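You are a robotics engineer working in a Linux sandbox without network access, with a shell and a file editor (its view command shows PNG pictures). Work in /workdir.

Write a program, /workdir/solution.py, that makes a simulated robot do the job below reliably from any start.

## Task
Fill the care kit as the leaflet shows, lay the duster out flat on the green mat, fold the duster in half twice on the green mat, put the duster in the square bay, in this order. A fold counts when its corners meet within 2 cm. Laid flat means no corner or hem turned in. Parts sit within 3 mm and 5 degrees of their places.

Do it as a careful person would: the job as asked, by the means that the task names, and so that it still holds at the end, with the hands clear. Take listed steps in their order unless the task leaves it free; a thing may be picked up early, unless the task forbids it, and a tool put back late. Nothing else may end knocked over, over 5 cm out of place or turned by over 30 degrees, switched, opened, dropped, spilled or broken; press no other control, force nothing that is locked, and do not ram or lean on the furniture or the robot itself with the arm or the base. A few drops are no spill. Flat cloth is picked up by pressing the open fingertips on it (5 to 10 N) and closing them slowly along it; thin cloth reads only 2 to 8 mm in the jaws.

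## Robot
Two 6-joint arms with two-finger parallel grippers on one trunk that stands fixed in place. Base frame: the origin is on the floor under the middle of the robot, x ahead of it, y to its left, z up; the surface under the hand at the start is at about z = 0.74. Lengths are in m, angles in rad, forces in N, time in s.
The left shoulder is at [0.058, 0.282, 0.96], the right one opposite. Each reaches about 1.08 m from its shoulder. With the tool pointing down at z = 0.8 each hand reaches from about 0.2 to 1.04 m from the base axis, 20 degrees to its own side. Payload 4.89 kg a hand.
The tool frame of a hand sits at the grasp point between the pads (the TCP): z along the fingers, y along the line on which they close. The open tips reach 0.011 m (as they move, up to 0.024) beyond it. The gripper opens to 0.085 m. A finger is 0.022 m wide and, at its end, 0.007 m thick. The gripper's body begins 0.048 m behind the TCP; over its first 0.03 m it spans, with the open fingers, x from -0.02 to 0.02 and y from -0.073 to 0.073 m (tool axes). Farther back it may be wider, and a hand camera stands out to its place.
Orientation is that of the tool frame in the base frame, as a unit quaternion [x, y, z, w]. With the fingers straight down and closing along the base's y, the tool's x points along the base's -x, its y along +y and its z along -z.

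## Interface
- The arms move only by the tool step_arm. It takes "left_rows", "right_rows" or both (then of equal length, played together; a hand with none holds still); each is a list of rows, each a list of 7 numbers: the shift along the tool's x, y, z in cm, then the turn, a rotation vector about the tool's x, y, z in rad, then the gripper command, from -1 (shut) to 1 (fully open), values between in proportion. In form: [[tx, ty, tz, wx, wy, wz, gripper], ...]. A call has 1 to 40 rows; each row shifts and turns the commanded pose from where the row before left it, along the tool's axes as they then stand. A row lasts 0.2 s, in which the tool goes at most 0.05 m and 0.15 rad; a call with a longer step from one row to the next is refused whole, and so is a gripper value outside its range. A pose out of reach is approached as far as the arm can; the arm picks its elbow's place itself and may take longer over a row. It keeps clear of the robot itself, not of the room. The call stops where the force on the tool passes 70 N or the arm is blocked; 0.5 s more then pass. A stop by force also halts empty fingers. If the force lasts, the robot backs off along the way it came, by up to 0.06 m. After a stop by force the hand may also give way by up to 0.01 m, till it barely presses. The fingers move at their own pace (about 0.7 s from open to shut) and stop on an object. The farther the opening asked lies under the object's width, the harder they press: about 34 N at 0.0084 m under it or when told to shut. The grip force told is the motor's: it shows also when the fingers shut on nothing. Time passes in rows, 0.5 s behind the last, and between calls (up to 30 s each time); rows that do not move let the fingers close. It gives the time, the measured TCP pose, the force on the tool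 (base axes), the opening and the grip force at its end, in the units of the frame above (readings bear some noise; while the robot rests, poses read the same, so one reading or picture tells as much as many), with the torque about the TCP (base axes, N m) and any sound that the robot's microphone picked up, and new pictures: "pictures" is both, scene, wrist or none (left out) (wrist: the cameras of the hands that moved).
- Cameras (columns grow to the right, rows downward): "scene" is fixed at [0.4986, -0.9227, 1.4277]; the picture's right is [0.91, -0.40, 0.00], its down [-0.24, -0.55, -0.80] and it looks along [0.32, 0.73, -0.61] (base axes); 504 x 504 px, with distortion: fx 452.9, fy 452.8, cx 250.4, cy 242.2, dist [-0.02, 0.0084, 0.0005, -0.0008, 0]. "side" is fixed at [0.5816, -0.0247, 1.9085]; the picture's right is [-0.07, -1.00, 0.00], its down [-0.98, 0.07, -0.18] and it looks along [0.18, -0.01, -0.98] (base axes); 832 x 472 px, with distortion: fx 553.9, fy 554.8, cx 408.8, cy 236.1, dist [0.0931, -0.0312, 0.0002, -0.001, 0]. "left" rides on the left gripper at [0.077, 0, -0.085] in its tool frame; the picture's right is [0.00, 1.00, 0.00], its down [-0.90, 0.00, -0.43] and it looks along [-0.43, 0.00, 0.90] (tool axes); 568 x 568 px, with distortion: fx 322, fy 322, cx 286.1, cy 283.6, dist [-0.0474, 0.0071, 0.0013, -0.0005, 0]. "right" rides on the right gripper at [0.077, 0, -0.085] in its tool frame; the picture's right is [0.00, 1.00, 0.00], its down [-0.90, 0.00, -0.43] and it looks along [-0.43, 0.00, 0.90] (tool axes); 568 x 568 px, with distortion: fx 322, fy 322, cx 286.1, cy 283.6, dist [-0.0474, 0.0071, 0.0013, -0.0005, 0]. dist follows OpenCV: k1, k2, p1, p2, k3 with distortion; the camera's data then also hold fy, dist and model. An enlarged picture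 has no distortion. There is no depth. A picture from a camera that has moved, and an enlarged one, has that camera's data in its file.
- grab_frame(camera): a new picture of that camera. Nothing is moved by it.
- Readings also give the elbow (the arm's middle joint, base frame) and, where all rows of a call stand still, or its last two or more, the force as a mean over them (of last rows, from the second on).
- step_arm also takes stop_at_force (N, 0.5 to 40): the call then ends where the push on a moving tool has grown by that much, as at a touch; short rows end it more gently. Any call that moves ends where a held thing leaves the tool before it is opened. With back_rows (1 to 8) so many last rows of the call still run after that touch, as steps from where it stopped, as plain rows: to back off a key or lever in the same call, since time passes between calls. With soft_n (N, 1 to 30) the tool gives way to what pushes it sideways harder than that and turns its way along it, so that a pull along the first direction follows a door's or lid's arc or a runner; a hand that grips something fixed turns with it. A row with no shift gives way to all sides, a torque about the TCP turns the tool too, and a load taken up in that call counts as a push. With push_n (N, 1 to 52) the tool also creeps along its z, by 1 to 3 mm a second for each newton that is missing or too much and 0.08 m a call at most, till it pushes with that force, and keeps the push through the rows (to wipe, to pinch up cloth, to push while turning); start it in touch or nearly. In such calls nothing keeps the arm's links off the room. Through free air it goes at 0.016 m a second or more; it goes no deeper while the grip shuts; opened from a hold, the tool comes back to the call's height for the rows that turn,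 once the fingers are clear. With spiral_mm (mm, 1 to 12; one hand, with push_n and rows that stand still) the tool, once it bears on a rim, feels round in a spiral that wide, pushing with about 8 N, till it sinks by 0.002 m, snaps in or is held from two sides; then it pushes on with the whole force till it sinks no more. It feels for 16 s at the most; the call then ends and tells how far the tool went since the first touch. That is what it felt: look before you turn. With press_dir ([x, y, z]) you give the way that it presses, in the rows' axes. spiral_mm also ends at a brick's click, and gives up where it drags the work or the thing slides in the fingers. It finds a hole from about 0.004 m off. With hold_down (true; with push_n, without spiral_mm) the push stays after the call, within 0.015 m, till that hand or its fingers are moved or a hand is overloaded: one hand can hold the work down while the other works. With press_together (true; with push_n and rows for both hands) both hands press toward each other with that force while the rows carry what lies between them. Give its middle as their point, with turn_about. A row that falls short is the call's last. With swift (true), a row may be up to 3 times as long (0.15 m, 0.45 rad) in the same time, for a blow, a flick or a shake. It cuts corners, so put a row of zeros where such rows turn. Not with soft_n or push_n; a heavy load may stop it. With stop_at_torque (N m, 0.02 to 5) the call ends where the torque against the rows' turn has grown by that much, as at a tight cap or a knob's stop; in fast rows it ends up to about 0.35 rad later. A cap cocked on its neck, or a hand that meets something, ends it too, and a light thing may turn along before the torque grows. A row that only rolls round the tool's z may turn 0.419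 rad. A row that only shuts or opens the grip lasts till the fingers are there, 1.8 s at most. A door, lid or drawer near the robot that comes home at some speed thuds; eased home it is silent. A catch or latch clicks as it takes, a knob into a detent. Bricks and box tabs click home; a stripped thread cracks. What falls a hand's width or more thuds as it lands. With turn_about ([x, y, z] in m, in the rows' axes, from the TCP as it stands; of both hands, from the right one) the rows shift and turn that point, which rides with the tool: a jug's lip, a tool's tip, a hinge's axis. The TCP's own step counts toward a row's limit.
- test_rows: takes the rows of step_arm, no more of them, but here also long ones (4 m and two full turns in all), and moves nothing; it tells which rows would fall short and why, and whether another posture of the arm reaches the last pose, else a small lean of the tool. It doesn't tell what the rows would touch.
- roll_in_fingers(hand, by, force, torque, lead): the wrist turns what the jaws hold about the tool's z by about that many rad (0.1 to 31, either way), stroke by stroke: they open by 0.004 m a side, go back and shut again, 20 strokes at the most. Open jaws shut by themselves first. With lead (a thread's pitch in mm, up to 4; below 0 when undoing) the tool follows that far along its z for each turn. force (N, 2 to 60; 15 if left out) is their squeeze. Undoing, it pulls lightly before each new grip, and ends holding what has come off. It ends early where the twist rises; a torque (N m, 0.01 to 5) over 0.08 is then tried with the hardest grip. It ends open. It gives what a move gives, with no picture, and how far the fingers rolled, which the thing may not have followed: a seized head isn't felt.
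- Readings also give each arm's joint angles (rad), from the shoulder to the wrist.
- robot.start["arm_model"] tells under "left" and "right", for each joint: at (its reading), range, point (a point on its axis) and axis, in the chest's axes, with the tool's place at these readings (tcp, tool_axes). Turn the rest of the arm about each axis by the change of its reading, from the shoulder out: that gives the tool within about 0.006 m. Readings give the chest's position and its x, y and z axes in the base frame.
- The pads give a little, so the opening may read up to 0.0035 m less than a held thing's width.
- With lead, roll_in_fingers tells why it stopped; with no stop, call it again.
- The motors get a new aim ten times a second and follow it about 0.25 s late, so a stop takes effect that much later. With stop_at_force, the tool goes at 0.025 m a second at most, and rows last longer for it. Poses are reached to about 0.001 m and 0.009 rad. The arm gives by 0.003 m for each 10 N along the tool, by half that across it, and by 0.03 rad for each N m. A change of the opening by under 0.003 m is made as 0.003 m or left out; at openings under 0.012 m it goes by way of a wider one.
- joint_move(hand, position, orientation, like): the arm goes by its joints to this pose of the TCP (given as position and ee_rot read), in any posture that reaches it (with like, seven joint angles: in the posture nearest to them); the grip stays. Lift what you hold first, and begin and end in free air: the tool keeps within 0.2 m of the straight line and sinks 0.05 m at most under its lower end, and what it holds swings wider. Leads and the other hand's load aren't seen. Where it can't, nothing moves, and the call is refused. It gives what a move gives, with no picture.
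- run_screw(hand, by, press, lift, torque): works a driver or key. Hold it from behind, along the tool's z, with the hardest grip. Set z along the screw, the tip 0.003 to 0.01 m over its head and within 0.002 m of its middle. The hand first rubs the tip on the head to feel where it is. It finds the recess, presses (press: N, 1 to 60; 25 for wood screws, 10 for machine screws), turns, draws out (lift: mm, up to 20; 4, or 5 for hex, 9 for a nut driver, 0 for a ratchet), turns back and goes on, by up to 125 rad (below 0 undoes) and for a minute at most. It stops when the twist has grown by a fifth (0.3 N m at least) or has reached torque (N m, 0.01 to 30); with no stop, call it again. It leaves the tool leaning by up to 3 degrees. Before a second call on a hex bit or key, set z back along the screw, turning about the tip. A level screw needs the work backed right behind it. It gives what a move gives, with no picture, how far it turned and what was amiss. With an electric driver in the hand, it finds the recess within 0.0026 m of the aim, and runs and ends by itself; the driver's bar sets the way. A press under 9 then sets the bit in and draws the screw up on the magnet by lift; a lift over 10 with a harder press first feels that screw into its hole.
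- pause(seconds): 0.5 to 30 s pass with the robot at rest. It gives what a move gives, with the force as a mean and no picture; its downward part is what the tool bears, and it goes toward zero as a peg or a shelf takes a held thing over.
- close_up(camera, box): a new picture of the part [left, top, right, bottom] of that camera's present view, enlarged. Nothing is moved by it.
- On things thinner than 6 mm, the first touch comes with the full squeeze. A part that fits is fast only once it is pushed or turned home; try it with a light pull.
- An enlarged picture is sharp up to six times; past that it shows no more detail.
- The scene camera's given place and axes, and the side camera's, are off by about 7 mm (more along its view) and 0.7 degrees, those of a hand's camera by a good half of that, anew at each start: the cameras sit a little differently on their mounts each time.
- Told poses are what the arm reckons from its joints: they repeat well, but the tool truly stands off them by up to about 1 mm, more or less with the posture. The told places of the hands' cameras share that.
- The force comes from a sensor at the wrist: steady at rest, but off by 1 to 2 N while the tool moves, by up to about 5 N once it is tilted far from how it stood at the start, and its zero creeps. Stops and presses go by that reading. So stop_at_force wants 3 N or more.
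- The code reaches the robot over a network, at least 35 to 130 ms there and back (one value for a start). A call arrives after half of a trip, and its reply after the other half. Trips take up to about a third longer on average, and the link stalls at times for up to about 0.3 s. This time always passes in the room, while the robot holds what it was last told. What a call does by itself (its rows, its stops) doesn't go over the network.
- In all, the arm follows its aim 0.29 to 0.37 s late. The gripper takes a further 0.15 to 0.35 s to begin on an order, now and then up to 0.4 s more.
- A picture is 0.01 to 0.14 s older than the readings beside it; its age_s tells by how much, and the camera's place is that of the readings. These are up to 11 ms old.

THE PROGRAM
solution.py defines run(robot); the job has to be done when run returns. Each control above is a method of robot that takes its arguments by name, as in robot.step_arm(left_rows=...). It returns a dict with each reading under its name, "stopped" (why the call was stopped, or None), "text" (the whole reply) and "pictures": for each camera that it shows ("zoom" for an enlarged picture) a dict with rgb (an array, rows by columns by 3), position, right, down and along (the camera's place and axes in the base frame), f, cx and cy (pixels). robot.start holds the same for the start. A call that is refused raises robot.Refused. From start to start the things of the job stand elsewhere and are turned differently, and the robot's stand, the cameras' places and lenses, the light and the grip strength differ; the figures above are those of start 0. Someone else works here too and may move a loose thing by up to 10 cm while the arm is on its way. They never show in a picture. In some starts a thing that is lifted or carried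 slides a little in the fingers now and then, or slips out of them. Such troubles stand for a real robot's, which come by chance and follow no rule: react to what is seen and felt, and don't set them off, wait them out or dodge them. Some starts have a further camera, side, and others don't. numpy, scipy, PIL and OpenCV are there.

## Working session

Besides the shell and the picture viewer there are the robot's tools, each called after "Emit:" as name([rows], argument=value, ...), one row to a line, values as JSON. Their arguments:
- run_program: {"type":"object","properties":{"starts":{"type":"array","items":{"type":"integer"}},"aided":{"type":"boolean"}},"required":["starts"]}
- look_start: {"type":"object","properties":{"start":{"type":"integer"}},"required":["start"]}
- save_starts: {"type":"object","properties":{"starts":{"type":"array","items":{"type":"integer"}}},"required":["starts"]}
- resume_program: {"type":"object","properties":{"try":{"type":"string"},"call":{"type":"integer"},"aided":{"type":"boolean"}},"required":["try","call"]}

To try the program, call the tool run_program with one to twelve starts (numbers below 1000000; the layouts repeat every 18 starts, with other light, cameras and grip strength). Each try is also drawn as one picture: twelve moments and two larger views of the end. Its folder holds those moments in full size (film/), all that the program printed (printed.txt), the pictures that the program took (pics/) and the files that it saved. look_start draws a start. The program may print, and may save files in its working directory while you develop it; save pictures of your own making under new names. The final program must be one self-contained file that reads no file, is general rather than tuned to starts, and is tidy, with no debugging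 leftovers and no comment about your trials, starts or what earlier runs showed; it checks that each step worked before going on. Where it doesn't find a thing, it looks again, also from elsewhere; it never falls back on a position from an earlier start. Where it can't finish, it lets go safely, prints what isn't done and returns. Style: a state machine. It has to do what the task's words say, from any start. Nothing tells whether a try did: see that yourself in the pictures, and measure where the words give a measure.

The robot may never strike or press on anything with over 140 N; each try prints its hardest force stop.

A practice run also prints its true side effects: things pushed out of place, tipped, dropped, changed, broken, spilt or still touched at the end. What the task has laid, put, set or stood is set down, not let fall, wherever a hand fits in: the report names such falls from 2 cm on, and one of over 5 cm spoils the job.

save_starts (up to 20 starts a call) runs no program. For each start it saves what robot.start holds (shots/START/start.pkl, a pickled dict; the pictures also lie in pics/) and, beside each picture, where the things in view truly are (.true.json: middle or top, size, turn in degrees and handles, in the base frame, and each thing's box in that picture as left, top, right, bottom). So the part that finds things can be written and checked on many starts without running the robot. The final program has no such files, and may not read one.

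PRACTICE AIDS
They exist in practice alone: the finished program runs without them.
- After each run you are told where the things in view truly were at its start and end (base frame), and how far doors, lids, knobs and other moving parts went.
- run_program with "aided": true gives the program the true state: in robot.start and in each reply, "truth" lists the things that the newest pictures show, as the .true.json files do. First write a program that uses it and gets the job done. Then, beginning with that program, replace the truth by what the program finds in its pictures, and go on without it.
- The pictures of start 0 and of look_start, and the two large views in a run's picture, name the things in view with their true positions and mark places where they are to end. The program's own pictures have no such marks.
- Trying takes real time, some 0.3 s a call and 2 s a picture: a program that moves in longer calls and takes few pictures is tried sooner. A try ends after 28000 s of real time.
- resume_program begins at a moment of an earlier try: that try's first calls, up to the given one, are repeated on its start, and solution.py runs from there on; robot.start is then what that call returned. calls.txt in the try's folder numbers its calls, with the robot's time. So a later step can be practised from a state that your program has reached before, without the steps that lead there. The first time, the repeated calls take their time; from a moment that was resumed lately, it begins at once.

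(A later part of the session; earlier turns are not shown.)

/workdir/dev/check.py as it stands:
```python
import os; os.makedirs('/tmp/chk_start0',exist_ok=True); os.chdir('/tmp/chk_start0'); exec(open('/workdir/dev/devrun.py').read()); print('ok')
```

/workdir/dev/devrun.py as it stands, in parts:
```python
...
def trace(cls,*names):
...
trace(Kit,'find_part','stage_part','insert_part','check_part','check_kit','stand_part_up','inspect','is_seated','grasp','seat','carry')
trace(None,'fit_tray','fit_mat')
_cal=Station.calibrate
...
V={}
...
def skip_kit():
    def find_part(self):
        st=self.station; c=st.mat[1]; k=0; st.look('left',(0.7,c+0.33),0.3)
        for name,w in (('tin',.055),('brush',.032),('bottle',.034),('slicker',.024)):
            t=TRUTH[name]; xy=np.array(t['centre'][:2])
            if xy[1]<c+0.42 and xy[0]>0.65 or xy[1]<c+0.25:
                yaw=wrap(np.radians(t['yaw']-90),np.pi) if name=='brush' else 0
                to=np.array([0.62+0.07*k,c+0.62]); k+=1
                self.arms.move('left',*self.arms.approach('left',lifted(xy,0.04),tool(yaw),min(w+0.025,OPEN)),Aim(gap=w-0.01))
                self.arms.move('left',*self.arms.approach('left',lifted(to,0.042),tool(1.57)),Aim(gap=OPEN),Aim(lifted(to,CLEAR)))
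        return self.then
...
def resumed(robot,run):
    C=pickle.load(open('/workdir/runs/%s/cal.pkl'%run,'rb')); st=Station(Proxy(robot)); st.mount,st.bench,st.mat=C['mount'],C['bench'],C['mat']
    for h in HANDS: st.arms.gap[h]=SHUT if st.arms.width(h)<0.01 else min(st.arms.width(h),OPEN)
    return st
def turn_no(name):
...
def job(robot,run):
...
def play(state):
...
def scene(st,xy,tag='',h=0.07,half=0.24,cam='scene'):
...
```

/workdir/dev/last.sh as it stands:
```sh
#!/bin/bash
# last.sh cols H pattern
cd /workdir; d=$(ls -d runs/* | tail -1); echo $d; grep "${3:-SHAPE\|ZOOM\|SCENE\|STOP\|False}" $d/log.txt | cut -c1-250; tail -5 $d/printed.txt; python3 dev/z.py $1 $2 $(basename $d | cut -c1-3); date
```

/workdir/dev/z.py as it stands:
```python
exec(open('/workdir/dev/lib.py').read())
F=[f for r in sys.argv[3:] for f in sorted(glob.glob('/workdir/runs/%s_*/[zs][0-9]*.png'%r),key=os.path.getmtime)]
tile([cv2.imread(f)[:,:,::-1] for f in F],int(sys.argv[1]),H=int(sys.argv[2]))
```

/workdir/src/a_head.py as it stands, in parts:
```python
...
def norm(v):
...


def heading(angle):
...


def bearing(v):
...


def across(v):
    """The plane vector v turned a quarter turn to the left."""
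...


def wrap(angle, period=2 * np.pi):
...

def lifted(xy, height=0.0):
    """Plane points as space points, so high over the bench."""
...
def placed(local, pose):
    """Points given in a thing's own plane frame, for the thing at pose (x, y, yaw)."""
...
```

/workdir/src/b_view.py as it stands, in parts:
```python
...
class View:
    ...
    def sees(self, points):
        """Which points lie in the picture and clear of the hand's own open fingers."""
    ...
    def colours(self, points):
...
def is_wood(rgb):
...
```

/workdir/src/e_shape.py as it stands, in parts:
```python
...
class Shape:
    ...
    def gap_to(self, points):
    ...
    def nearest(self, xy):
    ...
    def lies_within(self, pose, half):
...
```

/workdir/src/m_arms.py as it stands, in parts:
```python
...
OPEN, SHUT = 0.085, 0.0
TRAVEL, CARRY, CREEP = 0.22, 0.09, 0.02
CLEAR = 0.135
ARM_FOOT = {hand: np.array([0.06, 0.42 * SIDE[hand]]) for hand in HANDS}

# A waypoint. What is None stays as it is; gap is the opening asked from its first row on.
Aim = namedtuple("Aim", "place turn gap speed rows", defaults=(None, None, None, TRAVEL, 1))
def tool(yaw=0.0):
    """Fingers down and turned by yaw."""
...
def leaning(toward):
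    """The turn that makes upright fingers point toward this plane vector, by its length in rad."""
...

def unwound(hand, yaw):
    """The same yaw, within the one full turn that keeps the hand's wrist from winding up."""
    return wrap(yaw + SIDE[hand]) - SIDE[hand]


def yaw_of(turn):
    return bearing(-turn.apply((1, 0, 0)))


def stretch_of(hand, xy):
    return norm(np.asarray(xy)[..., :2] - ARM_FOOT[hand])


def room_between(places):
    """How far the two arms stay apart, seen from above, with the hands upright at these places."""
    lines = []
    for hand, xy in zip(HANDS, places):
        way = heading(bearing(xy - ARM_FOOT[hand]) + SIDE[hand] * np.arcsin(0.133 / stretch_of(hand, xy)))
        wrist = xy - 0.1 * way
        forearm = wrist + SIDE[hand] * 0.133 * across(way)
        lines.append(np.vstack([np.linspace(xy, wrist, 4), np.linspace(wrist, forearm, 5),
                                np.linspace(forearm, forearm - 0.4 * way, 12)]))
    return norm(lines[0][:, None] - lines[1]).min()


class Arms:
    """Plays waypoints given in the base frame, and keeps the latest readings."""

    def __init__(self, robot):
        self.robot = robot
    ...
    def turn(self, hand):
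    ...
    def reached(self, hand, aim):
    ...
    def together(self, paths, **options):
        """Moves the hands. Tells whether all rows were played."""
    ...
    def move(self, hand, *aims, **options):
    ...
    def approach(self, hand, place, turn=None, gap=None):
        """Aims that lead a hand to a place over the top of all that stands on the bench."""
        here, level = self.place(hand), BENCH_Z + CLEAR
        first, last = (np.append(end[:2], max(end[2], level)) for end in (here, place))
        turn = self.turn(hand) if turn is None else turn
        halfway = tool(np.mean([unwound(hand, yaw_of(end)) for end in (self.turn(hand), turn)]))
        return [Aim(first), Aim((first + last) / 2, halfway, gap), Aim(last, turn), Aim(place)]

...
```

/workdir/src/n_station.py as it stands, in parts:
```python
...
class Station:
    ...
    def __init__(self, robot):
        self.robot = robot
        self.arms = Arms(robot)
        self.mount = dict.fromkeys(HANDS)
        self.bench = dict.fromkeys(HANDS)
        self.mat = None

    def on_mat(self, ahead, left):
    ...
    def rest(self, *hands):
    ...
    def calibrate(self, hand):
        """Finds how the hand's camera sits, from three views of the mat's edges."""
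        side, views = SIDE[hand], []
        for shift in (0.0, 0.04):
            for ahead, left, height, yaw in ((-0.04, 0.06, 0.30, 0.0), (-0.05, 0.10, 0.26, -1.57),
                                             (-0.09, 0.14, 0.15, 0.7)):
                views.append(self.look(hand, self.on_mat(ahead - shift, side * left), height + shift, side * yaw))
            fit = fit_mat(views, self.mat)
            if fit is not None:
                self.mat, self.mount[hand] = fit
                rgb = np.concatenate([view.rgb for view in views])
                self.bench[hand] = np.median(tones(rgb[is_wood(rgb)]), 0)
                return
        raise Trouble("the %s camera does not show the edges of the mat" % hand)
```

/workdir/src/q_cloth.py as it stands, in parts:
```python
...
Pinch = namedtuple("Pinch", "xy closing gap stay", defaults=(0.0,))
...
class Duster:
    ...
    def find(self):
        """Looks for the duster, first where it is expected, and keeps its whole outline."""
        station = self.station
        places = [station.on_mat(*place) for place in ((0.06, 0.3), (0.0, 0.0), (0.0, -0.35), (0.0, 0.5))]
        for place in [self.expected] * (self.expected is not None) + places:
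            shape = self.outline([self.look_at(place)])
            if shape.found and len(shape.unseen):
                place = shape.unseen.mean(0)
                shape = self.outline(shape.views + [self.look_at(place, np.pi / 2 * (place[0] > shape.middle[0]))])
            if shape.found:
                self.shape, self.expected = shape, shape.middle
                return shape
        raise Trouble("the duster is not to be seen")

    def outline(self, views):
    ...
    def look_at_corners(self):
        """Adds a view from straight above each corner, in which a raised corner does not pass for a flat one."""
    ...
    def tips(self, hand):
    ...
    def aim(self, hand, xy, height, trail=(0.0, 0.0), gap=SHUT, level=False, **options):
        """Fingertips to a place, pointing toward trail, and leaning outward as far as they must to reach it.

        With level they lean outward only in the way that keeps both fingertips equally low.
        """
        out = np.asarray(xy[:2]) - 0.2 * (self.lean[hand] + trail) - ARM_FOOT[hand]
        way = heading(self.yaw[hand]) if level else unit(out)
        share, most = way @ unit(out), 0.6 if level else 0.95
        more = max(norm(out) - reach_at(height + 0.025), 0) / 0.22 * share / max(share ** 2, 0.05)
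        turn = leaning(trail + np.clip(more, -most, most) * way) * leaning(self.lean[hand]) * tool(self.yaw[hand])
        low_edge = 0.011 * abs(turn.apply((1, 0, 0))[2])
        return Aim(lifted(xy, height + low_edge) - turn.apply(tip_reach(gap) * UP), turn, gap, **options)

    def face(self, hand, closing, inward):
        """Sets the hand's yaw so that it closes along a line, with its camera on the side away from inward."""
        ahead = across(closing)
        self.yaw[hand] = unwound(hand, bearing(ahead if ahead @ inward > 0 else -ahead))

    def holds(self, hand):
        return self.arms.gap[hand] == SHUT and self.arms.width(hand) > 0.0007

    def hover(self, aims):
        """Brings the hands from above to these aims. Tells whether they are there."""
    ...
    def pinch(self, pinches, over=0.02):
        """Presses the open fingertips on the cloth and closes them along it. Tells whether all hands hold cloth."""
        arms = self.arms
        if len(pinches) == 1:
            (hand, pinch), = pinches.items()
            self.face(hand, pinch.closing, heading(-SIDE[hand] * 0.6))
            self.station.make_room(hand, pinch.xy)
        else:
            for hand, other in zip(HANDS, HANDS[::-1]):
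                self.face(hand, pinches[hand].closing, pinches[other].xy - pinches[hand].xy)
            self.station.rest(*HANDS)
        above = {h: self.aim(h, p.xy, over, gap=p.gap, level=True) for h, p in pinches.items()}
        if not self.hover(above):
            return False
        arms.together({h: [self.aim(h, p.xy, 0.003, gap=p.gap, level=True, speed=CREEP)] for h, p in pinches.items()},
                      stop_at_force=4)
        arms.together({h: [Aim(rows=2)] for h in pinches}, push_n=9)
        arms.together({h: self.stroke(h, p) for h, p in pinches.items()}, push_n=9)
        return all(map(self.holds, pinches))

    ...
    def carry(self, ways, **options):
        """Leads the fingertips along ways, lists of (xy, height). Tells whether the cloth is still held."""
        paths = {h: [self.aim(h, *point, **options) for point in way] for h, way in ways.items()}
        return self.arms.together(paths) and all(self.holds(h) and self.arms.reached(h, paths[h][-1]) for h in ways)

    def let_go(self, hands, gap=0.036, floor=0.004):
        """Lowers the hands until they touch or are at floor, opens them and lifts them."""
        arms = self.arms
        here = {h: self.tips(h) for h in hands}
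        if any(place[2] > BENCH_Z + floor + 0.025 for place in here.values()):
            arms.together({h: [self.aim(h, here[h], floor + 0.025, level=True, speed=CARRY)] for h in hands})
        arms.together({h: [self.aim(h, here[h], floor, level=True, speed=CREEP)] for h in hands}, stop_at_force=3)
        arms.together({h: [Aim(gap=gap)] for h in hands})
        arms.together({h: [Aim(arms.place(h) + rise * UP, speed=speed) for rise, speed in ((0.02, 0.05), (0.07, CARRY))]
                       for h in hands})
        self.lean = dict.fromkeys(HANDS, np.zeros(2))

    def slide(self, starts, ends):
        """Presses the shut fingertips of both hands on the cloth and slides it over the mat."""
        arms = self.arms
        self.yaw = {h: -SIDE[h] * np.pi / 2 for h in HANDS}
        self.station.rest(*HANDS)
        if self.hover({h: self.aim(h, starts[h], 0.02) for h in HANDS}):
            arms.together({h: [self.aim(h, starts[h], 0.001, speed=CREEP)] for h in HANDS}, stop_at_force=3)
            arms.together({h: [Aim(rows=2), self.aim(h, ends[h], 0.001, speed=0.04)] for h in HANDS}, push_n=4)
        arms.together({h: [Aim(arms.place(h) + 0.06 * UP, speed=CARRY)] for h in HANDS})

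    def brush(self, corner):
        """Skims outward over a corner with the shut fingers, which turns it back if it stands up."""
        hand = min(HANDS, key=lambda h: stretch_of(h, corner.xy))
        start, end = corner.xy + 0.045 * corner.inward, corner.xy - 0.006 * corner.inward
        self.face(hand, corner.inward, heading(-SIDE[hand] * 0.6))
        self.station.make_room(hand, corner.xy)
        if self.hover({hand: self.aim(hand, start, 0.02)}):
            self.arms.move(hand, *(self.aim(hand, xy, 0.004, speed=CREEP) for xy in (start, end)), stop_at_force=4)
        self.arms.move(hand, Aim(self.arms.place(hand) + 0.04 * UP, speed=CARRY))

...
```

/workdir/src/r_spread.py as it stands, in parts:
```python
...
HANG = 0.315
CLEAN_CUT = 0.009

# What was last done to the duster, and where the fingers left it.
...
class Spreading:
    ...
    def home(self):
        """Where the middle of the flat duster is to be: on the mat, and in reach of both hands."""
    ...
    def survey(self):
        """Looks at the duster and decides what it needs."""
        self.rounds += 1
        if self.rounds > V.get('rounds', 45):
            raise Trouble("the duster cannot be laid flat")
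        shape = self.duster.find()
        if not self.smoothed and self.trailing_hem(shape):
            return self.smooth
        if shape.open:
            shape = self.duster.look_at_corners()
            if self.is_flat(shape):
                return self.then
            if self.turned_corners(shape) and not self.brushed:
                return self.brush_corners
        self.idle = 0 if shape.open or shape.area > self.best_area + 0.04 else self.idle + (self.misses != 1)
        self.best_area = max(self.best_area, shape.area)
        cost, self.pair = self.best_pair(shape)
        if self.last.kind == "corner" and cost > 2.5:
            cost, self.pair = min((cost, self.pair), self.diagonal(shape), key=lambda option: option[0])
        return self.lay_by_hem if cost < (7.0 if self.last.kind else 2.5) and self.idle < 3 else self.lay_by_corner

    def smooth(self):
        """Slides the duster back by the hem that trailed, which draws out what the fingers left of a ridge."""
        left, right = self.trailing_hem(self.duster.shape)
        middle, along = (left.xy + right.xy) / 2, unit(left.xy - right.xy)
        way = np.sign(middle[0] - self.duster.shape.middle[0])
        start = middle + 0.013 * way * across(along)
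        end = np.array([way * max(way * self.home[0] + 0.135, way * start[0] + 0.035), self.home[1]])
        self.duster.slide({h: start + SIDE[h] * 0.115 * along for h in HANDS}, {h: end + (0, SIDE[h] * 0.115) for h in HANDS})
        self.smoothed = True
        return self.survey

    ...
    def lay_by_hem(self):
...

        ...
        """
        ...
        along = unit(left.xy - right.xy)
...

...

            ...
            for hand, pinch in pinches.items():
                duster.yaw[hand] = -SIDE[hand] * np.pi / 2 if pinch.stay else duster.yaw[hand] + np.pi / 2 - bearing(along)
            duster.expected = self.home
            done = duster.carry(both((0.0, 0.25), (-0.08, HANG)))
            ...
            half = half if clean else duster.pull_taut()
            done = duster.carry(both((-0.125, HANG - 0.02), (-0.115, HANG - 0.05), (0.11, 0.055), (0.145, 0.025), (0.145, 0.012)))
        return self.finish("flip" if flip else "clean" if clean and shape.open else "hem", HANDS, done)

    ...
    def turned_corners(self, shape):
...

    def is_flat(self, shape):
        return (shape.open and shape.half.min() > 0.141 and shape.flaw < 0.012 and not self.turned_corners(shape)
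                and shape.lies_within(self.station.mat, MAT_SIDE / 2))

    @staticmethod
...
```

```bash
cd /workdir; python3 - <<'E'
p='src/m_arms.py'; s=open(p).read()
a=s.index("def unwound("); b=s.index("def room_between")
s=s[:a]+'''def yaw_of(turn):
    return bearing(-turn.apply((1, 0, 0)))


def stretch_of(hand, xy):
    return norm(np.asarray(xy)[..., :2] - ARM_FOOT[hand])


def arm_bearing(hand, xy):
    """The way in which the arm points when its hand is upright over xy."""
    return bearing(np.asarray(xy)[:2] - ARM_FOOT[hand]) + SIDE[hand] * np.arcsin(0.133 / stretch_of(hand, xy))


def roll_of(hand, xy, yaw):
    """How far the wrist is rolled for this yaw over xy."""
    return wrap(yaw - arm_bearing(hand, xy))


def unwound(hand, xy, yaw):
    """The same yaw, within the one full turn through which the wrist can roll."""
    return arm_bearing(hand, xy) + roll_of(hand, xy, yaw)


'''+s[b:]
s=s.replace("way = heading(bearing(xy - ARM_FOOT[hand]) + SIDE[hand] * np.arcsin(0.133 / stretch_of(hand, xy)))","way = heading(arm_bearing(hand, xy))")
s=s.replace("halfway = tool(np.mean([unwound(hand, yaw_of(end)) for end in (self.turn(hand), turn)]))","halfway = tool((unwound(hand, here, yaw_of(self.turn(hand))) + unwound(hand, place, yaw_of(turn))) / 2)")
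s=s.replace("CLEAR = 0.135\n","CLEAR = 0.135\nMOST_ROLL = 2.95\n")
open(p,'w').write(s)

p='src/q_cloth.py'; s=open(p).read()
a=s.index("    def face("); b=s.index("    def holds(")
s=s[:a]+'''    def face(self, hand, xy, closing, inward=None):
        """Sets the hand's yaw so that it closes along a line, if it can with its camera on the side away from inward."""
        ahead = across(closing)
        inward = heading(-SIDE[hand] * 0.6) if inward is None else inward
        yaw = bearing(ahead if ahead @ inward > 0 else -ahead)
        self.yaw[hand] = unwound(hand, xy, yaw if abs(roll_of(hand, xy, yaw)) < MOST_ROLL else yaw + np.pi)

'''+s[b:]
s=s.replace("self.face(hand, pinch.closing, heading(-SIDE[hand] * 0.6))","self.face(hand, pinch.xy, pinch.closing)")
s=s.replace("self.face(hand, pinches[hand].closing,","self.face(hand, pinches[hand].xy, pinches[hand].closing,")
s=s.replace("self.face(hand, corner.inward, heading(-SIDE[hand] * 0.6))","self.face(hand, corner.xy, corner.inward)")
a=s.index("    def slide("); b=s.index("    def brush(")
s=s[:a]+'''    def slide(self, starts, ends, gap=SHUT):
        """Presses the fingertips on the cloth and slides it over the mat."""
        arms = self.arms
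        if self.hover({h: self.aim(h, xy, 0.03, gap=gap) for h, xy in starts.items()}):
            arms.together({h: [self.aim(h, xy, 0.001, gap=gap, speed=CREEP)] for h, xy in starts.items()}, stop_at_force=3)
            arms.together({h: [Aim(rows=2), self.aim(h, xy, self.tips(h)[2] - BENCH_Z, gap=gap, speed=0.04)]
                           for h, xy in ends.items()}, push_n=4)
        arms.together({h: [Aim(arms.place(h) + 0.06 * UP, speed=CARRY)] for h in starts})

    def slip_off(self, hands, gap=0.016):
        """Opens the leaning fingers a little and draws them back off the cloth."""
        arms = self.arms
        arms.together({h: [Aim(gap=gap)] for h in hands})
        back = {h: arms.place(h) - 0.025 * arms.turn(h).apply(UP) for h in hands}
        arms.together({h: [Aim(back[h], speed=0.04), Aim(lifted(self.tips(h), 0.12), tool(self.yaw[h]) * self.splay(h))]
                       for h in hands})

'''+s[b:]
s=s.replace("tool(self.yaw[h]) * self.splay(h))","leaning(self.lean[h]) * tool(self.yaw[h]))")
s=s.replace("""                       for h in hands})
        self.lean = dict.fromkeys(HANDS, np.zeros(2))
""","""                       for h in hands})
""")
s=s.replace('''        """Looks for the duster, first where it is expected, and keeps its whole outline."""
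        station = self.station
''','''        """Looks for the duster, first where it is expected, and keeps its whole outline."""
        station = self.station
        if any(lean.any() for lean in self.lean.values()):
            station.rest(*HANDS)
            self.lean = dict.fromkeys(HANDS, np.zeros(2))
''')
s=s.replace("np.asarray(xy[:2]) - 0.2 * (self.lean[hand] + trail)","np.asarray(xy[:2]) - 0.24 * (self.lean[hand] + trail)")
open(p,'w').write(s)

p='src/r_spread.py'; s=open(p).read()
s=s.replace("""                duster.yaw[hand] = -SIDE[hand] * np.pi / 2 if pinch.stay else duster.yaw[hand] + np.pi / 2 - bearing(along)
""","""                yaw = duster.yaw[hand] - wrap(bearing(along) - np.pi / 2)
                yaw -= wrap(yaw - np.pi / 2, np.pi) * bool(pinch.stay)
                duster.yaw[hand] = np.clip(yaw, -2.7, 2.7)
""")
s=s.replace("""            done = duster.carry(both((-0.125, HANG - 0.02), (-0.115, HANG - 0.05), (0.11, 0.055), (0.145, 0.025), (0.145, 0.012)))
""","""            end = 0.145 if clean or ahead > 0 else 0.12
            done = duster.carry(both(*((end - back, height) for back, height in DRAWING_OUT)))
""")
s=s.replace("CLEAN_CUT = 0.009\n","DRAWING_OUT = ((0.27, HANG - 0.02), (0.26, HANG - 0.05), (0.035, 0.055), (0.0, 0.025), (0.0, 0.012))\nCLEAN_CUT = 0.0085\n")
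s=s.replace("""        self.duster.slide({h: start""","""        self.station.rest(*HANDS)
        self.duster.yaw = {h: -SIDE[h] * np.pi / 2 for h in HANDS}
        self.duster.slide({h: start""")
s=s.replace("""            shape = self.duster.look_at_corners()
            if self.is_flat(shape):
                return self.then
            if self.turned_corners(shape) and not self.brushed:
                return self.brush_corners
""","""            aslant, shape = shape, self.duster.look_at_corners()
            if self.turned_corners(shape) and not self.brushed:
                return self.brush_corners
            if self.is_flat(shape, aslant):
                return self.then
""")
s=s.replace("""    def is_flat(self, shape):
        return (shape.open and shape.half.min() > 0.141 and shape.flaw < 0.012 and not self.turned_corners(shape)
                and shape.lies_within(self.station.mat, MAT_SIDE / 2))
""","""    def is_flat(self, shape, aslant):
        \"\"\"A corner that looks short from above but whole from aslant is not turned in: it curls up a little.\"\"\"
        return (shape.open and shape.half.min() > 0.143 and shape.flaw < 0.01 and shape.lies_within(self.station.mat, MAT_SIDE / 2)
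                and all(tip.cut < 0.014 and aslant.gap_to(tip.xy) < 0.006 for tip in self.turned_corners(shape)))
""")
open(p,'w').write(s)

p='src/b_view.py'; s=open(p).read()
s+='''

def fit_bench_edge(views, mat):
    """Where the bench ends on the robot's side, as a distance ahead of the mat's middle; or None."""
    aheads = -MAT_SIDE / 2 - np.arange(0.005, 0.1, 0.0005)
    points = lifted(placed(np.stack(np.meshgrid(aheads, np.linspace(-0.15, 0.15, 31)), -1), mat))
    found = []
    for view in views:
        wood = is_wood(view.colours(points)) | ~view.sees(points)
        found += [aheads[np.argmin(row)] for row in wood if row[0] and not row.all()]
    return np.median(found) if len(found) > 10 else None
'''
open(p,'w').write(s)
p='src/n_station.py'; s=open(p).read()
s=s.replace("        self.mat = None\n","        self.mat = self.edge = None\n")
s=s.replace('''            if fit is not None:
                self.mat, self.mount[hand] = fit
''','''            edge = None if fit is None else fit_bench_edge(views, fit[0])
            if edge is not None:
                (self.mat, self.mount[hand]), self.edge = fit, edge
''')
open(p,'w').write(s)
p='dev/devrun.py'; s=open(p).read()
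s=s.replace("C['mount'],C['bench'],C['mat']\n","C['mount'],C['bench'],C['mat']; st.edge=-0.215\n").replace("trace(None,'fit_tray','fit_mat')","trace(None,'fit_tray','fit_mat','fit_bench_edge')")
s=s.replace("to=np.array([0.62+0.07*k,c+0.62])","to=np.array([0.62+0.07*k,c+0.555])").replace("if xy[1]<c+0.42 and xy[0]>0.65 or xy[1]<c+0.25:","if xy[1]<c+0.42 and xy[0]>0.65 or xy[1]<c+0.3:")
open(p,'w').write(s)
E
grep -n "unwound" src/*.py
cat > src/s_fold.py <<'E'


# ---------------------------------------------------------------- folding and packing the duster

class Folding:
    """The states that fold the flat duster twice and lay it in the bay.

    Each fold is made as with a towel: the cloth is pinched on the crease and raised until its
    halves hang together, then drawn in over the edge of the bench, so that no hem is tucked under.
    """

    def __init__(self, duster, kit, spreading):
        self.duster, self.kit, self.spreading, self.station = duster, kit, spreading, duster.station
        self.then = None

    # ---- states

    def fold_once(self):
        duster, shape = self.duster, self.duster.shape
        ahead = heading(shape.pose[2])
        pinches = {}
        for hand in HANDS:
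            outward = SIDE[hand] * across(ahead)
            ends = [tip.xy for tip in shape.tips if (tip.xy - shape.middle) @ outward > 0]
            pinches[hand] = Pinch(shape.nearest(np.mean(ends, 0)) - 0.014 * outward, ahead, V.get('gap1', 0.04))
        self.fold(pinches, self.spreading.home[1] - self.station.mat[1], V.get('trail1', 0.5), V.get('edge1', True))
        duster.find()
        return self.fold_again

    def fold_again(self):
        duster, shape = self.duster, self.duster.look_at_corners()
        ahead = heading(shape.pose[2])
        near, far = HANDS if self.station.mat[1] < 0 else HANDS[::-1]
        insets = (0.022, 0.016) if V.get('edge1', True) else (0.016, 0.022)
        offsets = {near: insets[0] - shape.half[0], far: shape.half[0] - insets[1]}
        duster.lean[near] = 0.4 * ahead
        pinches = {h: Pinch(placed((offsets[h], 0.0), shape.pose), across(ahead), V.get('gap2', 0.065)) for h in HANDS}
        self.fold(pinches, np.clip(-0.04 * SIDE[near] - self.station.mat[1], -0.09, 0.09), V.get('trail2', 0.6), V.get('edge2', True))
        duster.find()
        return self.pack

    def fold(self, pinches, left, trail, edge):
        """Hangs the duster from its crease and lays it on the mat, so far to the left of the middle."""
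        duster, station = self.duster, self.station
        done = duster.pinch(pinches)
        crease = duster.tips("left")[:2] - duster.tips("right")[:2]
        half = norm(crease) / 2

        def both(*points):
            return {h: [(station.on_mat(ahead, left + SIDE[h] * half), height, (-lean, 0.0)) for ahead, height, lean in points]
                    for h in HANDS}

        done = done and duster.carry({h: [(duster.tips(h)[:2], 0.15)] for h in HANDS}, speed=0.06)
        done = done and duster.swing(station.on_mat(station.edge - 0.04 if edge else 0.07, left), station.mat[2] + np.pi / 2)
        if edge:
            done = done and duster.carry(both((station.edge - 0.04, 0.04, 0.0), (station.edge + 0.025, 0.025, trail / 2),
                                              (station.edge + 0.065, 0.02, trail), (-0.065, 0.02, trail), (-0.05, 0.012, trail)), speed=0.07)
        else:
            done = done and duster.carry(both((0.05, 0.135, -trail), (-0.06, 0.07, -trail), (-0.125, 0.012, -trail)), speed=0.07)
        duster.expected = station.on_mat(-0.08, left)
        if done:
            duster.slip_off(HANDS)
        else:
            duster.let_go(HANDS)
        return done

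    def pack(self):
        duster, station, shape = self.duster, self.station, self.duster.shape
        station.rest("left")
        left = shape.pose[1] - station.mat[1]
        duster.yaw["right"] = shape.pose[2]
        start = shape.pose[:2] - 0.02 * heading(shape.pose[2])
        end = station.on_mat(station.edge - 0.027 + shape.half[0] - 0.02, left)
        duster.slide({"right": start}, {"right": end}, gap=0.07)
        duster.expected = end
        shape = duster.find()
        return self.take

    def take(self):
        duster, station, arms, shape, tray = self.duster, self.station, self.duster.arms, self.duster.shape, self.kit.tray
        left, lean = shape.pose[1] - station.mat[1], (0.85, 0.0)
        duster.yaw["right"] = np.pi / 2
        station.rest("left")
        aims = [duster.aim("right", station.on_mat(station.edge - back, left), 0.003, lean, 0.06, speed=0.04) for back in (0.045, 0.003)]
        duster.hover({"right": aims[0]})
        arms.move("right", aims[1], stop_at_force=4)
        arms.move("right", duster.aim("right", station.on_mat(station.edge - 0.003, left), 0.003, lean, 0.03, rows=2), Aim(gap=SHUT, rows=3))
        V.get('hook', print)('grip')
        duster.carry({"right": [(station.on_mat(station.edge + 0.03, left), 0.09, (0.5, 0.0)), (station.on_mat(station.edge + 0.09, left), 0.18, (0.3, 0.0))]}, speed=0.08)
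        duster.yaw["right"] = tray[2] + np.pi / 2
        duster.carry({"right": [(placed(BAY_MIDDLE + (0.06, 0.0), tray), 0.18, (0.3, 0.0))]}, speed=0.15)
        V.get('hook', print)('hang')
        duster.carry({"right": [(placed(BAY_MIDDLE + (x, 0.0), tray), height, (lean, 0.0)) for x, height, lean in
                                V.get('path3', ((0.06, 0.14, 0.5), (0.02, 0.085, 0.85), (-0.05, 0.025, 0.85), (-0.055, 0.016, 0.85)))]}, speed=0.06)
        V.get('hook', print)('down')
        duster.slip_off(["right"], 0.018)
        duster.expected = placed(BAY_MIDDLE, tray)
        duster.find()
        return self.then
E
python3 - <<'E'
p='/workdir/src/q_cloth.py'; s=open(p).read()
s=s.replace('''    def let_go(self''','''    def swing(self, xy, direction):
        """Carries what hangs between the hands to xy, turning it so that the line from right to left has this direction."""
        left, right = (self.tips(hand) for hand in HANDS)
        middle, half, height = (left + right)[:2] / 2, norm((left - right)[:2]) / 2, left[2] - BENCH_Z
        step = wrap(direction - bearing(left - right)) / 5
        paths = {hand: [] for hand in HANDS}
        for count in range(1, 6):
            for hand in HANDS:
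                self.yaw[hand] += step
                self.lean[hand] = placed(self.lean[hand], (0, 0, step))
                place = middle + count / 5 * (xy - middle) + SIDE[hand] * half * heading(direction - (5 - count) * step)
                paths[hand].append(self.aim(hand, place, height, speed=0.1))
        return self.follow(paths)

    def let_go(self''')
s=s.replace('''        paths = {h: [self.aim(h, *point, **options) for point in way] for h, way in ways.items()}
        return self.arms.together(paths) and all(self.holds(h) and self.arms.reached(h, paths[h][-1]) for h in ways)
''','''        return self.follow({h: [self.aim(h, *point, **options) for point in way] for h, way in ways.items()})

    def follow(self, paths):
        return self.arms.together(paths) and all(self.holds(h) and self.arms.reached(h, paths[h][-1]) for h in paths)
''')
open(p,'w').write(s)
E
cat > dev/exp.py <<'E'
def run(robot):
    st,du,sp,fo=job(robot,'031_start41'); A=st.arms
    du.lean['left']=np.array([0.4,0]); 
    for h in HANDS: du.yaw[h]=unwound(h,A.place(h),yaw_of(leaning(-du.lean[h])*A.turn(h)))
    du.pinch=lambda p:True
    fo.fold({},0.07,0.6,True); du.find()
    V['hook']=lambda tag: scene(st,du.tips('right')[:2]+(0.03,0),tag,h=du.tips('right')[2]-0.74-0.02,half=0.14)
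    play(fo.pack)
E
python3 dev/check.py
```

```text
src/m_arms.py:48:def unwound(hand, xy, yaw):
src/m_arms.py:127:        halfway = tool((unwound(hand, here, yaw_of(self.turn(hand))) + unwound(hand, place, yaw_of(turn))) / 2)
src/q_cloth.py:83:        self.yaw[hand] = unwound(hand, xy, yaw if abs(roll_of(hand, xy, yaw)) < MOST_ROLL else yaw + np.pi)
ok
```

Emit:
resume_program(try="031_start41", call=155, aided=true)

```text
start 41: the program ran to its end; ended at 479 s after 32 calls; force stops 0; side effects: none; picture: runs/040_start41/film.png
truly, at the start (base frame, m): wax tin middle [0.761, 0.271, 0.753], turned -130.0 degrees; horsehair brush middle [0.619, 0.165, 0.756], turned -153.0 degrees; balm bottle middle [0.717, 0.155, 0.779], turned 28.0 degrees; edge slicker middle [0.801, 0.351, 0.771], turned -61.0 degrees; duster middle [0.873, 0.178, 0.758], its own corners [[0.896, 0.301, 0.741], [0.901, 0.198, 0.741], [0.909, 0.027, 0.741], [0.828, 0.225, 0.742]], 28% lying open; green mat top [0.79, -0.11, 0.74], turned -90.0 degrees; square bay top [0.738, -0.42, 0.745], turned -90.0 degrees; care kit tray middle [0.78, -0.42, 0.751], turned -90.0 degrees; door lever middle [0.389, 0.672, 1.021], turned to -0.0 degrees (shut 0.0, open 40.0)
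truly, at the end (base frame, m): wax tin middle [0.625, 0.499, 0.753], turned -52.0 degrees; horsehair brush middle [0.619, 0.165, 0.756], turned -153.0 degrees; balm bottle middle [0.692, 0.489, 0.779], turned 111.0 degrees; edge slicker middle [0.801, 0.351, 0.771], turned -61.0 degrees; duster middle [0.756, -0.394, 0.755], its own corners [[0.691, -0.344, 0.747], [0.67, -0.485, 0.746], [0.654, -0.483, 0.749], [0.693, -0.348, 0.746]], 33% lying open; green mat top [0.79, -0.11, 0.74], turned -90.0 degrees; square bay top [0.737, -0.42, 0.745], turned -90.0 degrees; care kit tray middle [0.78, -0.42, 0.751], turned -90.0 degrees; care kit leaflet middle [1.073, -0.368, 0.873], turned -89.0 degrees; door lever middle [0.389, 0.672, 1.021], turned to -0.0 degrees (shut 0.0, open 40.0)
truly, parts that move: door lever turns from 0 (shut) to 40 (open) degrees: -0 at the start, -0 to -0 on the way, -0 at the end
```

```bash
cd /workdir; dev/last.sh 6 300 'SHAPE\|STOP\|False\|TEXT\|SCENE\|take\|slide'
```

```text
runs/040_start41
SHAPE 0  area 0.262 open 0.26 top 0.763 box [0.6993, -0.0445, 0.0441] [151.0, 152.0] flaw 3 cuts [8, 2, 3, 5] D [15, 17, 2, 8, 16, 15] corners [[0.636, -0.127, 0.743], [0.628, -0.114, 0.744], [0.626, -0.117, 0.751], [0.636, -0.126, 0.741]]
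   #10 t=437/72 hover<slide<pack  r[0.6804, -0.0447, 0.7859] F[-0.8, 0.9, 0.9] w69.9 
   #11 t=439/74 slide<pack<play {'stop_at_force': 3} r[0.6793, -0.0453, 0.7603] F[-0.7, -0.1, 2.3] w69.9 STOP stopped in row 8 (right hand): the force on the tool changed by as much as was asked; the 
   #12 t=442/81 slide<pack<play {'push_n': 4} r[0.6059, -0.0441, 0.76] F[0.2, -0.8, 3.6] w69.9 
   #13 t=444/84 slide<pack<play  r[0.6052, -0.0441, 0.819] F[-1.0, 0.3, -0.4] w69.9 
SHAPE 1  area 0.251 open 0.26 top 0.763 box [0.6268, -0.043, 0.0234] [146.0, 152.0] flaw 8 cuts [11, 2, 4, 3] D [15, 19, 2, 9, 18, 16] corners [[0.563, -0.125, 0.736], [0.555, -0.112, 0.737], [0.551, -0.115, 0.744], [0.564, -0.125, 0.734]]
pack() -> take
   #16 t=448/88 rest<take<play  l[0.6201, 0.2898, 0.9798] F[0.2, -0.8, -0.1] w15.9 
   #17 t=453/90 hover<take<play  r[0.5155, -0.0436, 0.757] F[-2.7, -0.5, 0.2] w60.3 
   #18 t=455/93 take<play {'stop_at_force': 4} r[0.5588, -0.042, 0.7556] F[-2.4, -0.5, 0.3] w60.3 
   #19 t=458/99 take<play  r[0.554, -0.0418, 0.7596] F[-5.1, -1.3, 1.2] w2.3 
SCENE grip [[0.56, -0.116, 0.715], [0.554, -0.094, 0.717], [0.534, -0.101, 0.74], [0.562, -0.118, 0.716]]
   #22 t=462/111 follow<carry<take  r[0.6594, -0.0425, 0.9429] F[-1.5, -0.2, -0.2] w2.3 
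   #23 t=465/117 follow<carry<take  r[0.7923, -0.4202, 0.9455] F[-1.6, 0.0, -0.2] w2.3 
SCENE hang [[0.699, -0.346, 0.747], [0.757, -0.462, 0.923], [0.763, -0.476, 0.942], [0.699, -0.351, 0.746]]
   #26 t=470/130 follow<carry<take  r[0.6644, -0.4203, 0.7723] F[-2.8, -0.9, -0.2] w2.3 
SCENE down [[0.691, -0.344, 0.747], [0.669, -0.481, 0.746], [0.651, -0.481, 0.752], [0.693, -0.348, 0.746]]
   #29 t=472/138 slip_off<take<play  r[0.6643, -0.4202, 0.7738] F[-2.5, -1.3, 4.0] w18.0 
   #30 t=475/142 slip_off<take<play  r[0.6821, -0.4199, 0.8579] F[-1.4, 0.2, 0.0] w18.3 
SHAPE 2  area 0.340 open 0.33 top 0.781 box [0.7603, -0.3837, -0.5048] [139.0, 234.0] flaw 36 cuts [3, 12, 12] D [143, 141, 5, 16, 144, 139] corners [[0.691, -0.344, 0.747], [0.67, -0.485, 0.746], [0.654, -0.483, 0.749], [0.693, -0.348, 0.746]]
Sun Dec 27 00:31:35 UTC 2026
```

View /workdir/dev/m.png

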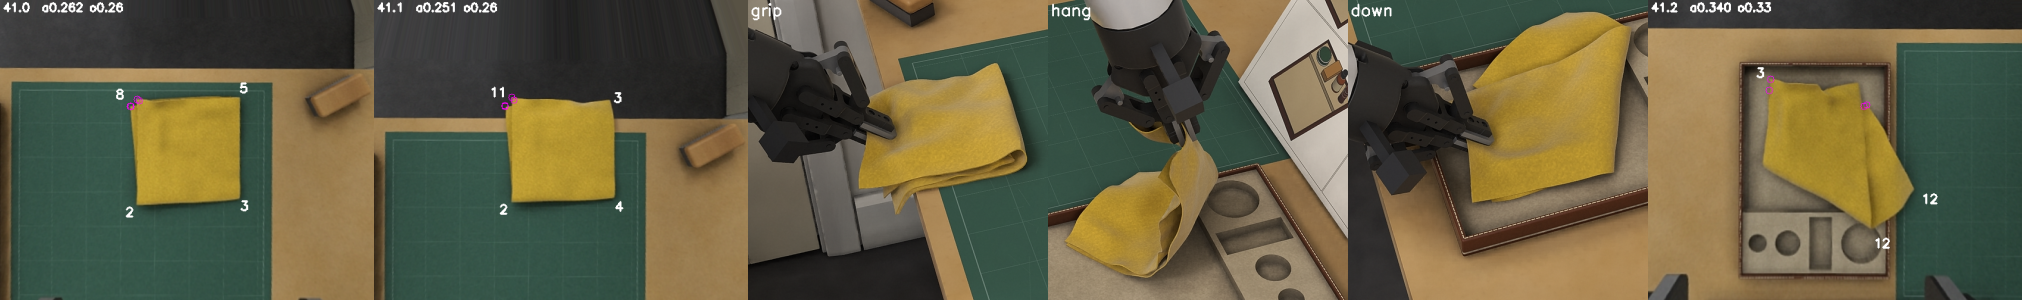

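```bash
cd /workdir; python3 - <<'E'
p='/workdir/src/s_fold.py'; s=open(p).read()
s=s.replace("start = shape.pose[:2] - 0.02 * heading(shape.pose[2])","start = shape.pose[:2] - 0.008 * heading(shape.pose[2])")
s=s.replace("station.edge - 0.027 + shape.half[0] - 0.02","station.edge - 0.042 + shape.half[0] - 0.008")
s=s.replace("shape.pose[1] - station.mat[1], (0.85, 0.0)","shape.pose[1] - station.mat[1], (1.2, 0.0)")
s=s.replace("""        aims = [duster.aim("right", station.on_mat(station.edge - back, left), 0.003, lean, 0.06, speed=0.04) for back in (0.045, 0.003)]""",
"""        aims = [duster.aim("right", station.on_mat(station.edge - back, left), height, lean, gap, speed=0.04)
                for back, height, gap in ((0.06, -0.008, 0.075), (0.0, -0.008, 0.075), (0.0, -0.002, 0.05), (0.001, 0.002, 0.025))]""")
s=s.replace("""        arms.move("right", duster.aim("right", station.on_mat(station.edge - 0.003, left), 0.003, lean, 0.03, rows=2), Aim(gap=SHUT, rows=3))""",
"""        V.get('hook', print)('open')
        arms.move("right", aims[2]._replace(rows=2), aims[3]._replace(rows=2), Aim(gap=SHUT, rows=3))""")
s=s.replace("((0.06, 0.14, 0.5), (0.02, 0.085, 0.85), (-0.05, 0.025, 0.85), (-0.055, 0.016, 0.85))","((0.06, 0.13, 0.5), (0.03, 0.08, 0.85), (-0.03, 0.025, 0.85), (-0.037, 0.016, 0.85))")
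open(p,'w').write(s)
E
python3 dev/check.py
```

```text
ok
```

Emit:
resume_program(try="031_start41", call=155, aided=true)

```text
start 41: the program ran to its end; ended at 482 s after 34 calls; force stops 0; side effects: none; picture: runs/041_start41/film.png
truly, at the start (base frame, m): wax tin middle [0.761, 0.271, 0.753], turned -130.0 degrees; horsehair brush middle [0.619, 0.165, 0.756], turned -153.0 degrees; balm bottle middle [0.717, 0.155, 0.779], turned 28.0 degrees; edge slicker middle [0.801, 0.351, 0.771], turned -61.0 degrees; duster middle [0.873, 0.178, 0.758], its own corners [[0.896, 0.301, 0.741], [0.901, 0.198, 0.741], [0.909, 0.027, 0.741], [0.828, 0.225, 0.742]], 28% lying open; green mat top [0.79, -0.11, 0.74], turned -90.0 degrees; square bay top [0.738, -0.42, 0.745], turned -90.0 degrees; care kit tray middle [0.78, -0.42, 0.751], turned -90.0 degrees; door lever middle [0.389, 0.672, 1.021], turned to -0.0 degrees (shut 0.0, open 40.0)
truly, at the end (base frame, m): wax tin middle [0.625, 0.499, 0.753], turned -52.0 degrees; horsehair brush middle [0.619, 0.165, 0.756], turned -153.0 degrees; balm bottle middle [0.692, 0.489, 0.779], turned 111.0 degrees; edge slicker middle [0.801, 0.351, 0.771], turned -61.0 degrees; duster middle [0.755, -0.409, 0.753], its own corners [[0.694, -0.396, 0.749], [0.656, -0.482, 0.746], [0.648, -0.476, 0.746], [0.695, -0.403, 0.746]], 31% lying open; green mat top [0.79, -0.11, 0.74], turned -90.0 degrees; square bay top [0.736, -0.42, 0.745], turned -90.0 degrees; care kit tray middle [0.778, -0.42, 0.751], turned -90.0 degrees; care kit leaflet middle [1.073, -0.368, 0.873], turned -89.0 degrees; door lever middle [0.389, 0.672, 1.021], turned to -0.0 degrees (shut 0.0, open 40.0)
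truly, parts that move: door lever turns from 0 (shut) to 40 (open) degrees: -0 at the start, -0 to -0 on the way, -0 at the end
```

```bash
cd /workdir; dev/last.sh 7 260 'SHAPE\|STOP\|False\|TEXT\|SCENE\|take'
```

```text
runs/041_start41
SHAPE 0  area 0.264 open 0.27 top 0.763 box [0.6992, -0.0441, 0.0118] [152.0, 153.0] flaw 3 cuts [11, 3, 4, 2] D [15, 17, 2, 7, 16, 16] corners [[0.633, -0.125, 0.743], [0.625, -0.112, 0.744], [0.623, -0.114, 0.75], [0.633, -0.125, 0.741]]
   #11 t=440/79 slide<pack<play {'stop_at_force': 3} r[0.6917, -0.0441, 0.7605] F[-1.0, 0.5, 1.7] w69.9 STOP stopped in row 8 (right hand): the force on the tool changed by as much as was asked; the 
SHAPE 1  area 0.210 open 0.24 top 0.764 box [0.6227, -0.0427, -0.0174] [120.0, 151.0] flaw 11 cuts [14, 1, 4, 9] D [15, 19, 1, 8, 18, 15] corners [[0.562, -0.123, 0.713], [0.554, -0.111, 0.711], [0.547, -0.113, 0.714], [0.563, -0.123, 0.712]]
pack() -> take
   #16 t=449/92 rest<take<play  l[0.6199, 0.2897, 0.9795] F[0.0, -1.0, 1.2] w15.9 
   #17 t=454/95 hover<take<play  r[0.504, -0.0393, 0.7369] F[-2.8, -1.2, -0.8] w75.1 
   #18 t=457/97 take<play {'stop_at_force': 4} r[0.5629, -0.0418, 0.7373] F[-3.0, -1.7, -1.0] w75.1 
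SCENE open [[0.562, -0.123, 0.713], [0.554, -0.111, 0.711], [0.547, -0.113, 0.714], [0.563, -0.123, 0.712]]
   #21 t=461/107 take<play  r[0.5519, -0.0419, 0.7523] F[-6.6, -1.1, -0.5] w4.1 
SCENE grip [[0.562, -0.119, 0.713], [0.558, -0.097, 0.712], [0.55, -0.087, 0.713], [0.564, -0.12, 0.712]]
   #24 t=465/123 follow<carry<take  r[0.6595, -0.0423, 0.9423] F[-1.0, -0.4, -0.5] w3.5 
   #25 t=468/131 follow<carry<take  r[0.7906, -0.4204, 0.9451] F[-1.7, 0.1, 0.0] w3.5 
SCENE hang [[0.697, -0.395, 0.748], [0.751, -0.447, 0.911], [0.751, -0.438, 0.928], [0.697, -0.401, 0.746]]
   #28 t=473/143 follow<carry<take  r[0.6821, -0.4187, 0.7725] F[-3.0, -0.5, -1.1] w3.2 
SCENE down [[0.696, -0.396, 0.748], [0.66, -0.466, 0.746], [0.656, -0.461, 0.746], [0.697, -0.403, 0.746]]
   #31 t=475/148 slip_off<take<play  r[0.6837, -0.4189, 0.7752] F[1.9, 0.1, 5.3] w17.1 
   #32 t=478/154 slip_off<take<play  r[0.6997, -0.4189, 0.857] F[-0.9, 0.4, 1.2] w18.3 
SHAPE 2  area 0.315 open 0.31 top 0.782 box [0.7545, -0.4039, -0.1058] [180.0, 181.0] flaw 41 cuts [6, 1, 8, 1, 5] D [94, 87, 8, 10, 92, 88] corners [[0.694, -0.396, 0.749], [0.656, -0.482, 0.746], [0.648, -0.476, 0.746], [0.695, -0.403, 0.746]]
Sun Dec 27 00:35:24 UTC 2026
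```

View /workdir/dev/m.png

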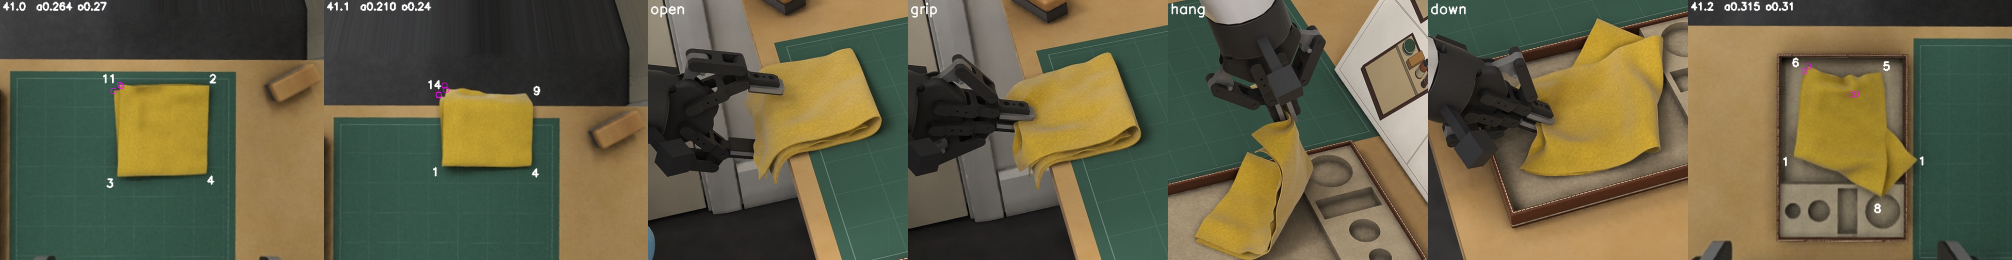

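```bash
cd /workdir; python3 - <<'E'
p='/workdir/src/s_fold.py'; s=open(p).read()
s=s[:s.index("    def pack(self):")]+'''    def pack(self):
        """Turns the packet so that its second crease faces the tray."""
        duster, station, shape = self.duster, self.station, self.duster.shape
        station.rest("left")
        duster.yaw["right"] = shape.pose[2] + np.pi / 2
        duster.expected = np.array([placed(BAY_MIDDLE, self.kit.tray)[0], station.mat[1]])
        duster.slide({"right": shape.pose[:2]}, {"right": duster.expected}, gap=0.08, turn=self.kit.tray[2] - shape.pose[2] - np.pi / 2)
        duster.find()
        return self.take

    def take(self):
        duster, arms, shape, tray = self.duster, self.duster.arms, self.duster.shape, self.kit.tray
        left, gap = across(heading(shape.pose[2])), V.get('gap3', 0.05)
        foot = shape.nearest(shape.pose[:2] - shape.half[1] * left)
        self.station.rest("left")
        hook = V.get('hook', lambda tag: None)
        if V.get('scoop'):
            lean = V['scoop']
            duster.face("right", foot, left)

            def lower_finger(depth, height, gap, **options):
                return duster.aim("right", foot + (depth + gap / 2 * np.cos(lean)) * left,
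                                  height + (gap / 2 + 0.007) * np.sin(lean), lean * left, gap, **options)

            duster.hover({"right": lower_finger(-0.015, 0.015, 0.05)})
            arms.move("right", lower_finger(-0.015, -0.004, 0.05, speed=CREEP / 2), stop_at_force=3)
            floor = duster.tips("right")[2] - BENCH_Z - 0.032 * np.sin(lean) + 0.001
            arms.move("right", lower_finger(-0.015, floor, 0.05), lower_finger(V.get('deep', 0.025), floor, 0.05, speed=0.03))
            hook('under')
            arms.move("right", *(lower_finger(V.get('deep', 0.025), floor + 0.001, gap, rows=2) for gap in (0.035, 0.02, 0.012)), Aim(gap=SHUT, rows=3))
            hook('grip')
            done, trail = duster.holds("right"), 0.7
        else:
            done, trail = duster.pinch({"right": Pinch(foot + (gap / 2 + V.get('inset3', -0.006)) * left, left, gap, 0.95)}, over=0.035), V.get('trail3', 0.0)
        if done and duster.carry({"right": [(duster.tips("right")[:2] - 0.03 * left, 0.05, trail * left)]}, speed=0.06):
            duster.yaw["right"] += tray[2] - shape.pose[2]
            way = [(placed(BAY_MIDDLE + (0.0, y), tray), height, min(trail, most) * left)
                   for y, height, most in ((0.1, 0.06, 0.7), (-0.02, 0.05, 0.7), (-0.05, 0.02, 0.55))]
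            duster.carry({"right": way}, speed=0.08)
            hook('down')
            duster.expected = placed(BAY_MIDDLE, tray)
        if trail:
            duster.slip_off(["right"])
        else:
            duster.let_go(["right"], 0.024, floor=0.012)
        duster.find()
        return self.then
'''
open(p,'w').write(s)
p='/workdir/src/q_cloth.py'; s=open(p).read()
a=s.index("    def slide("); b=s.index("    def slip_off(")
s=s[:a]+'''    def slide(self, starts, ends, gap=SHUT, turn=0.0):
        """Presses the fingertips on the cloth and slides it over the mat."""
        arms = self.arms
        if self.hover({h: self.aim(h, xy, 0.03, gap=gap) for h, xy in starts.items()}):
            arms.together({h: [self.aim(h, xy, 0.001, gap=gap, speed=CREEP)] for h, xy in starts.items()}, stop_at_force=3)
            self.yaw = {h: yaw + turn for h, yaw in self.yaw.items()}
            arms.together({h: [Aim(rows=2), self.aim(h, xy, self.tips(h)[2] - BENCH_Z, gap=gap, speed=0.04, rows=int(abs(turn) / 0.08))]
                           for h, xy in ends.items()}, push_n=4)
        arms.together({h: [Aim(arms.place(h) + 0.06 * UP, speed=CARRY)] for h in starts})

'''+s[b:]
open(p,'w').write(s)
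E
cat > dev/exp.py <<'E'
def run(robot):
    st,du,sp,fo=job(robot,'031_start41'); A=st.arms
    du.lean['left']=np.array([0.4,0]); 
    for h in HANDS: du.yaw[h]=unwound(h,A.place(h),yaw_of(leaning(-du.lean[h])*A.turn(h)))
    du.pinch=lambda p:True
    fo.fold({},0.07,0.6,True); du.find(); del du.pinch
    if turn_no('sc')==0: V['scoop']=0.85
    V['hook']=lambda tag: scene(st,du.tips('right')[:2]+(0.0,0.03),tag,h=du.tips('right')[2]-0.74,half=0.12)
    play(fo.pack)
E
python3 dev/check.py
```

```text
ok
```

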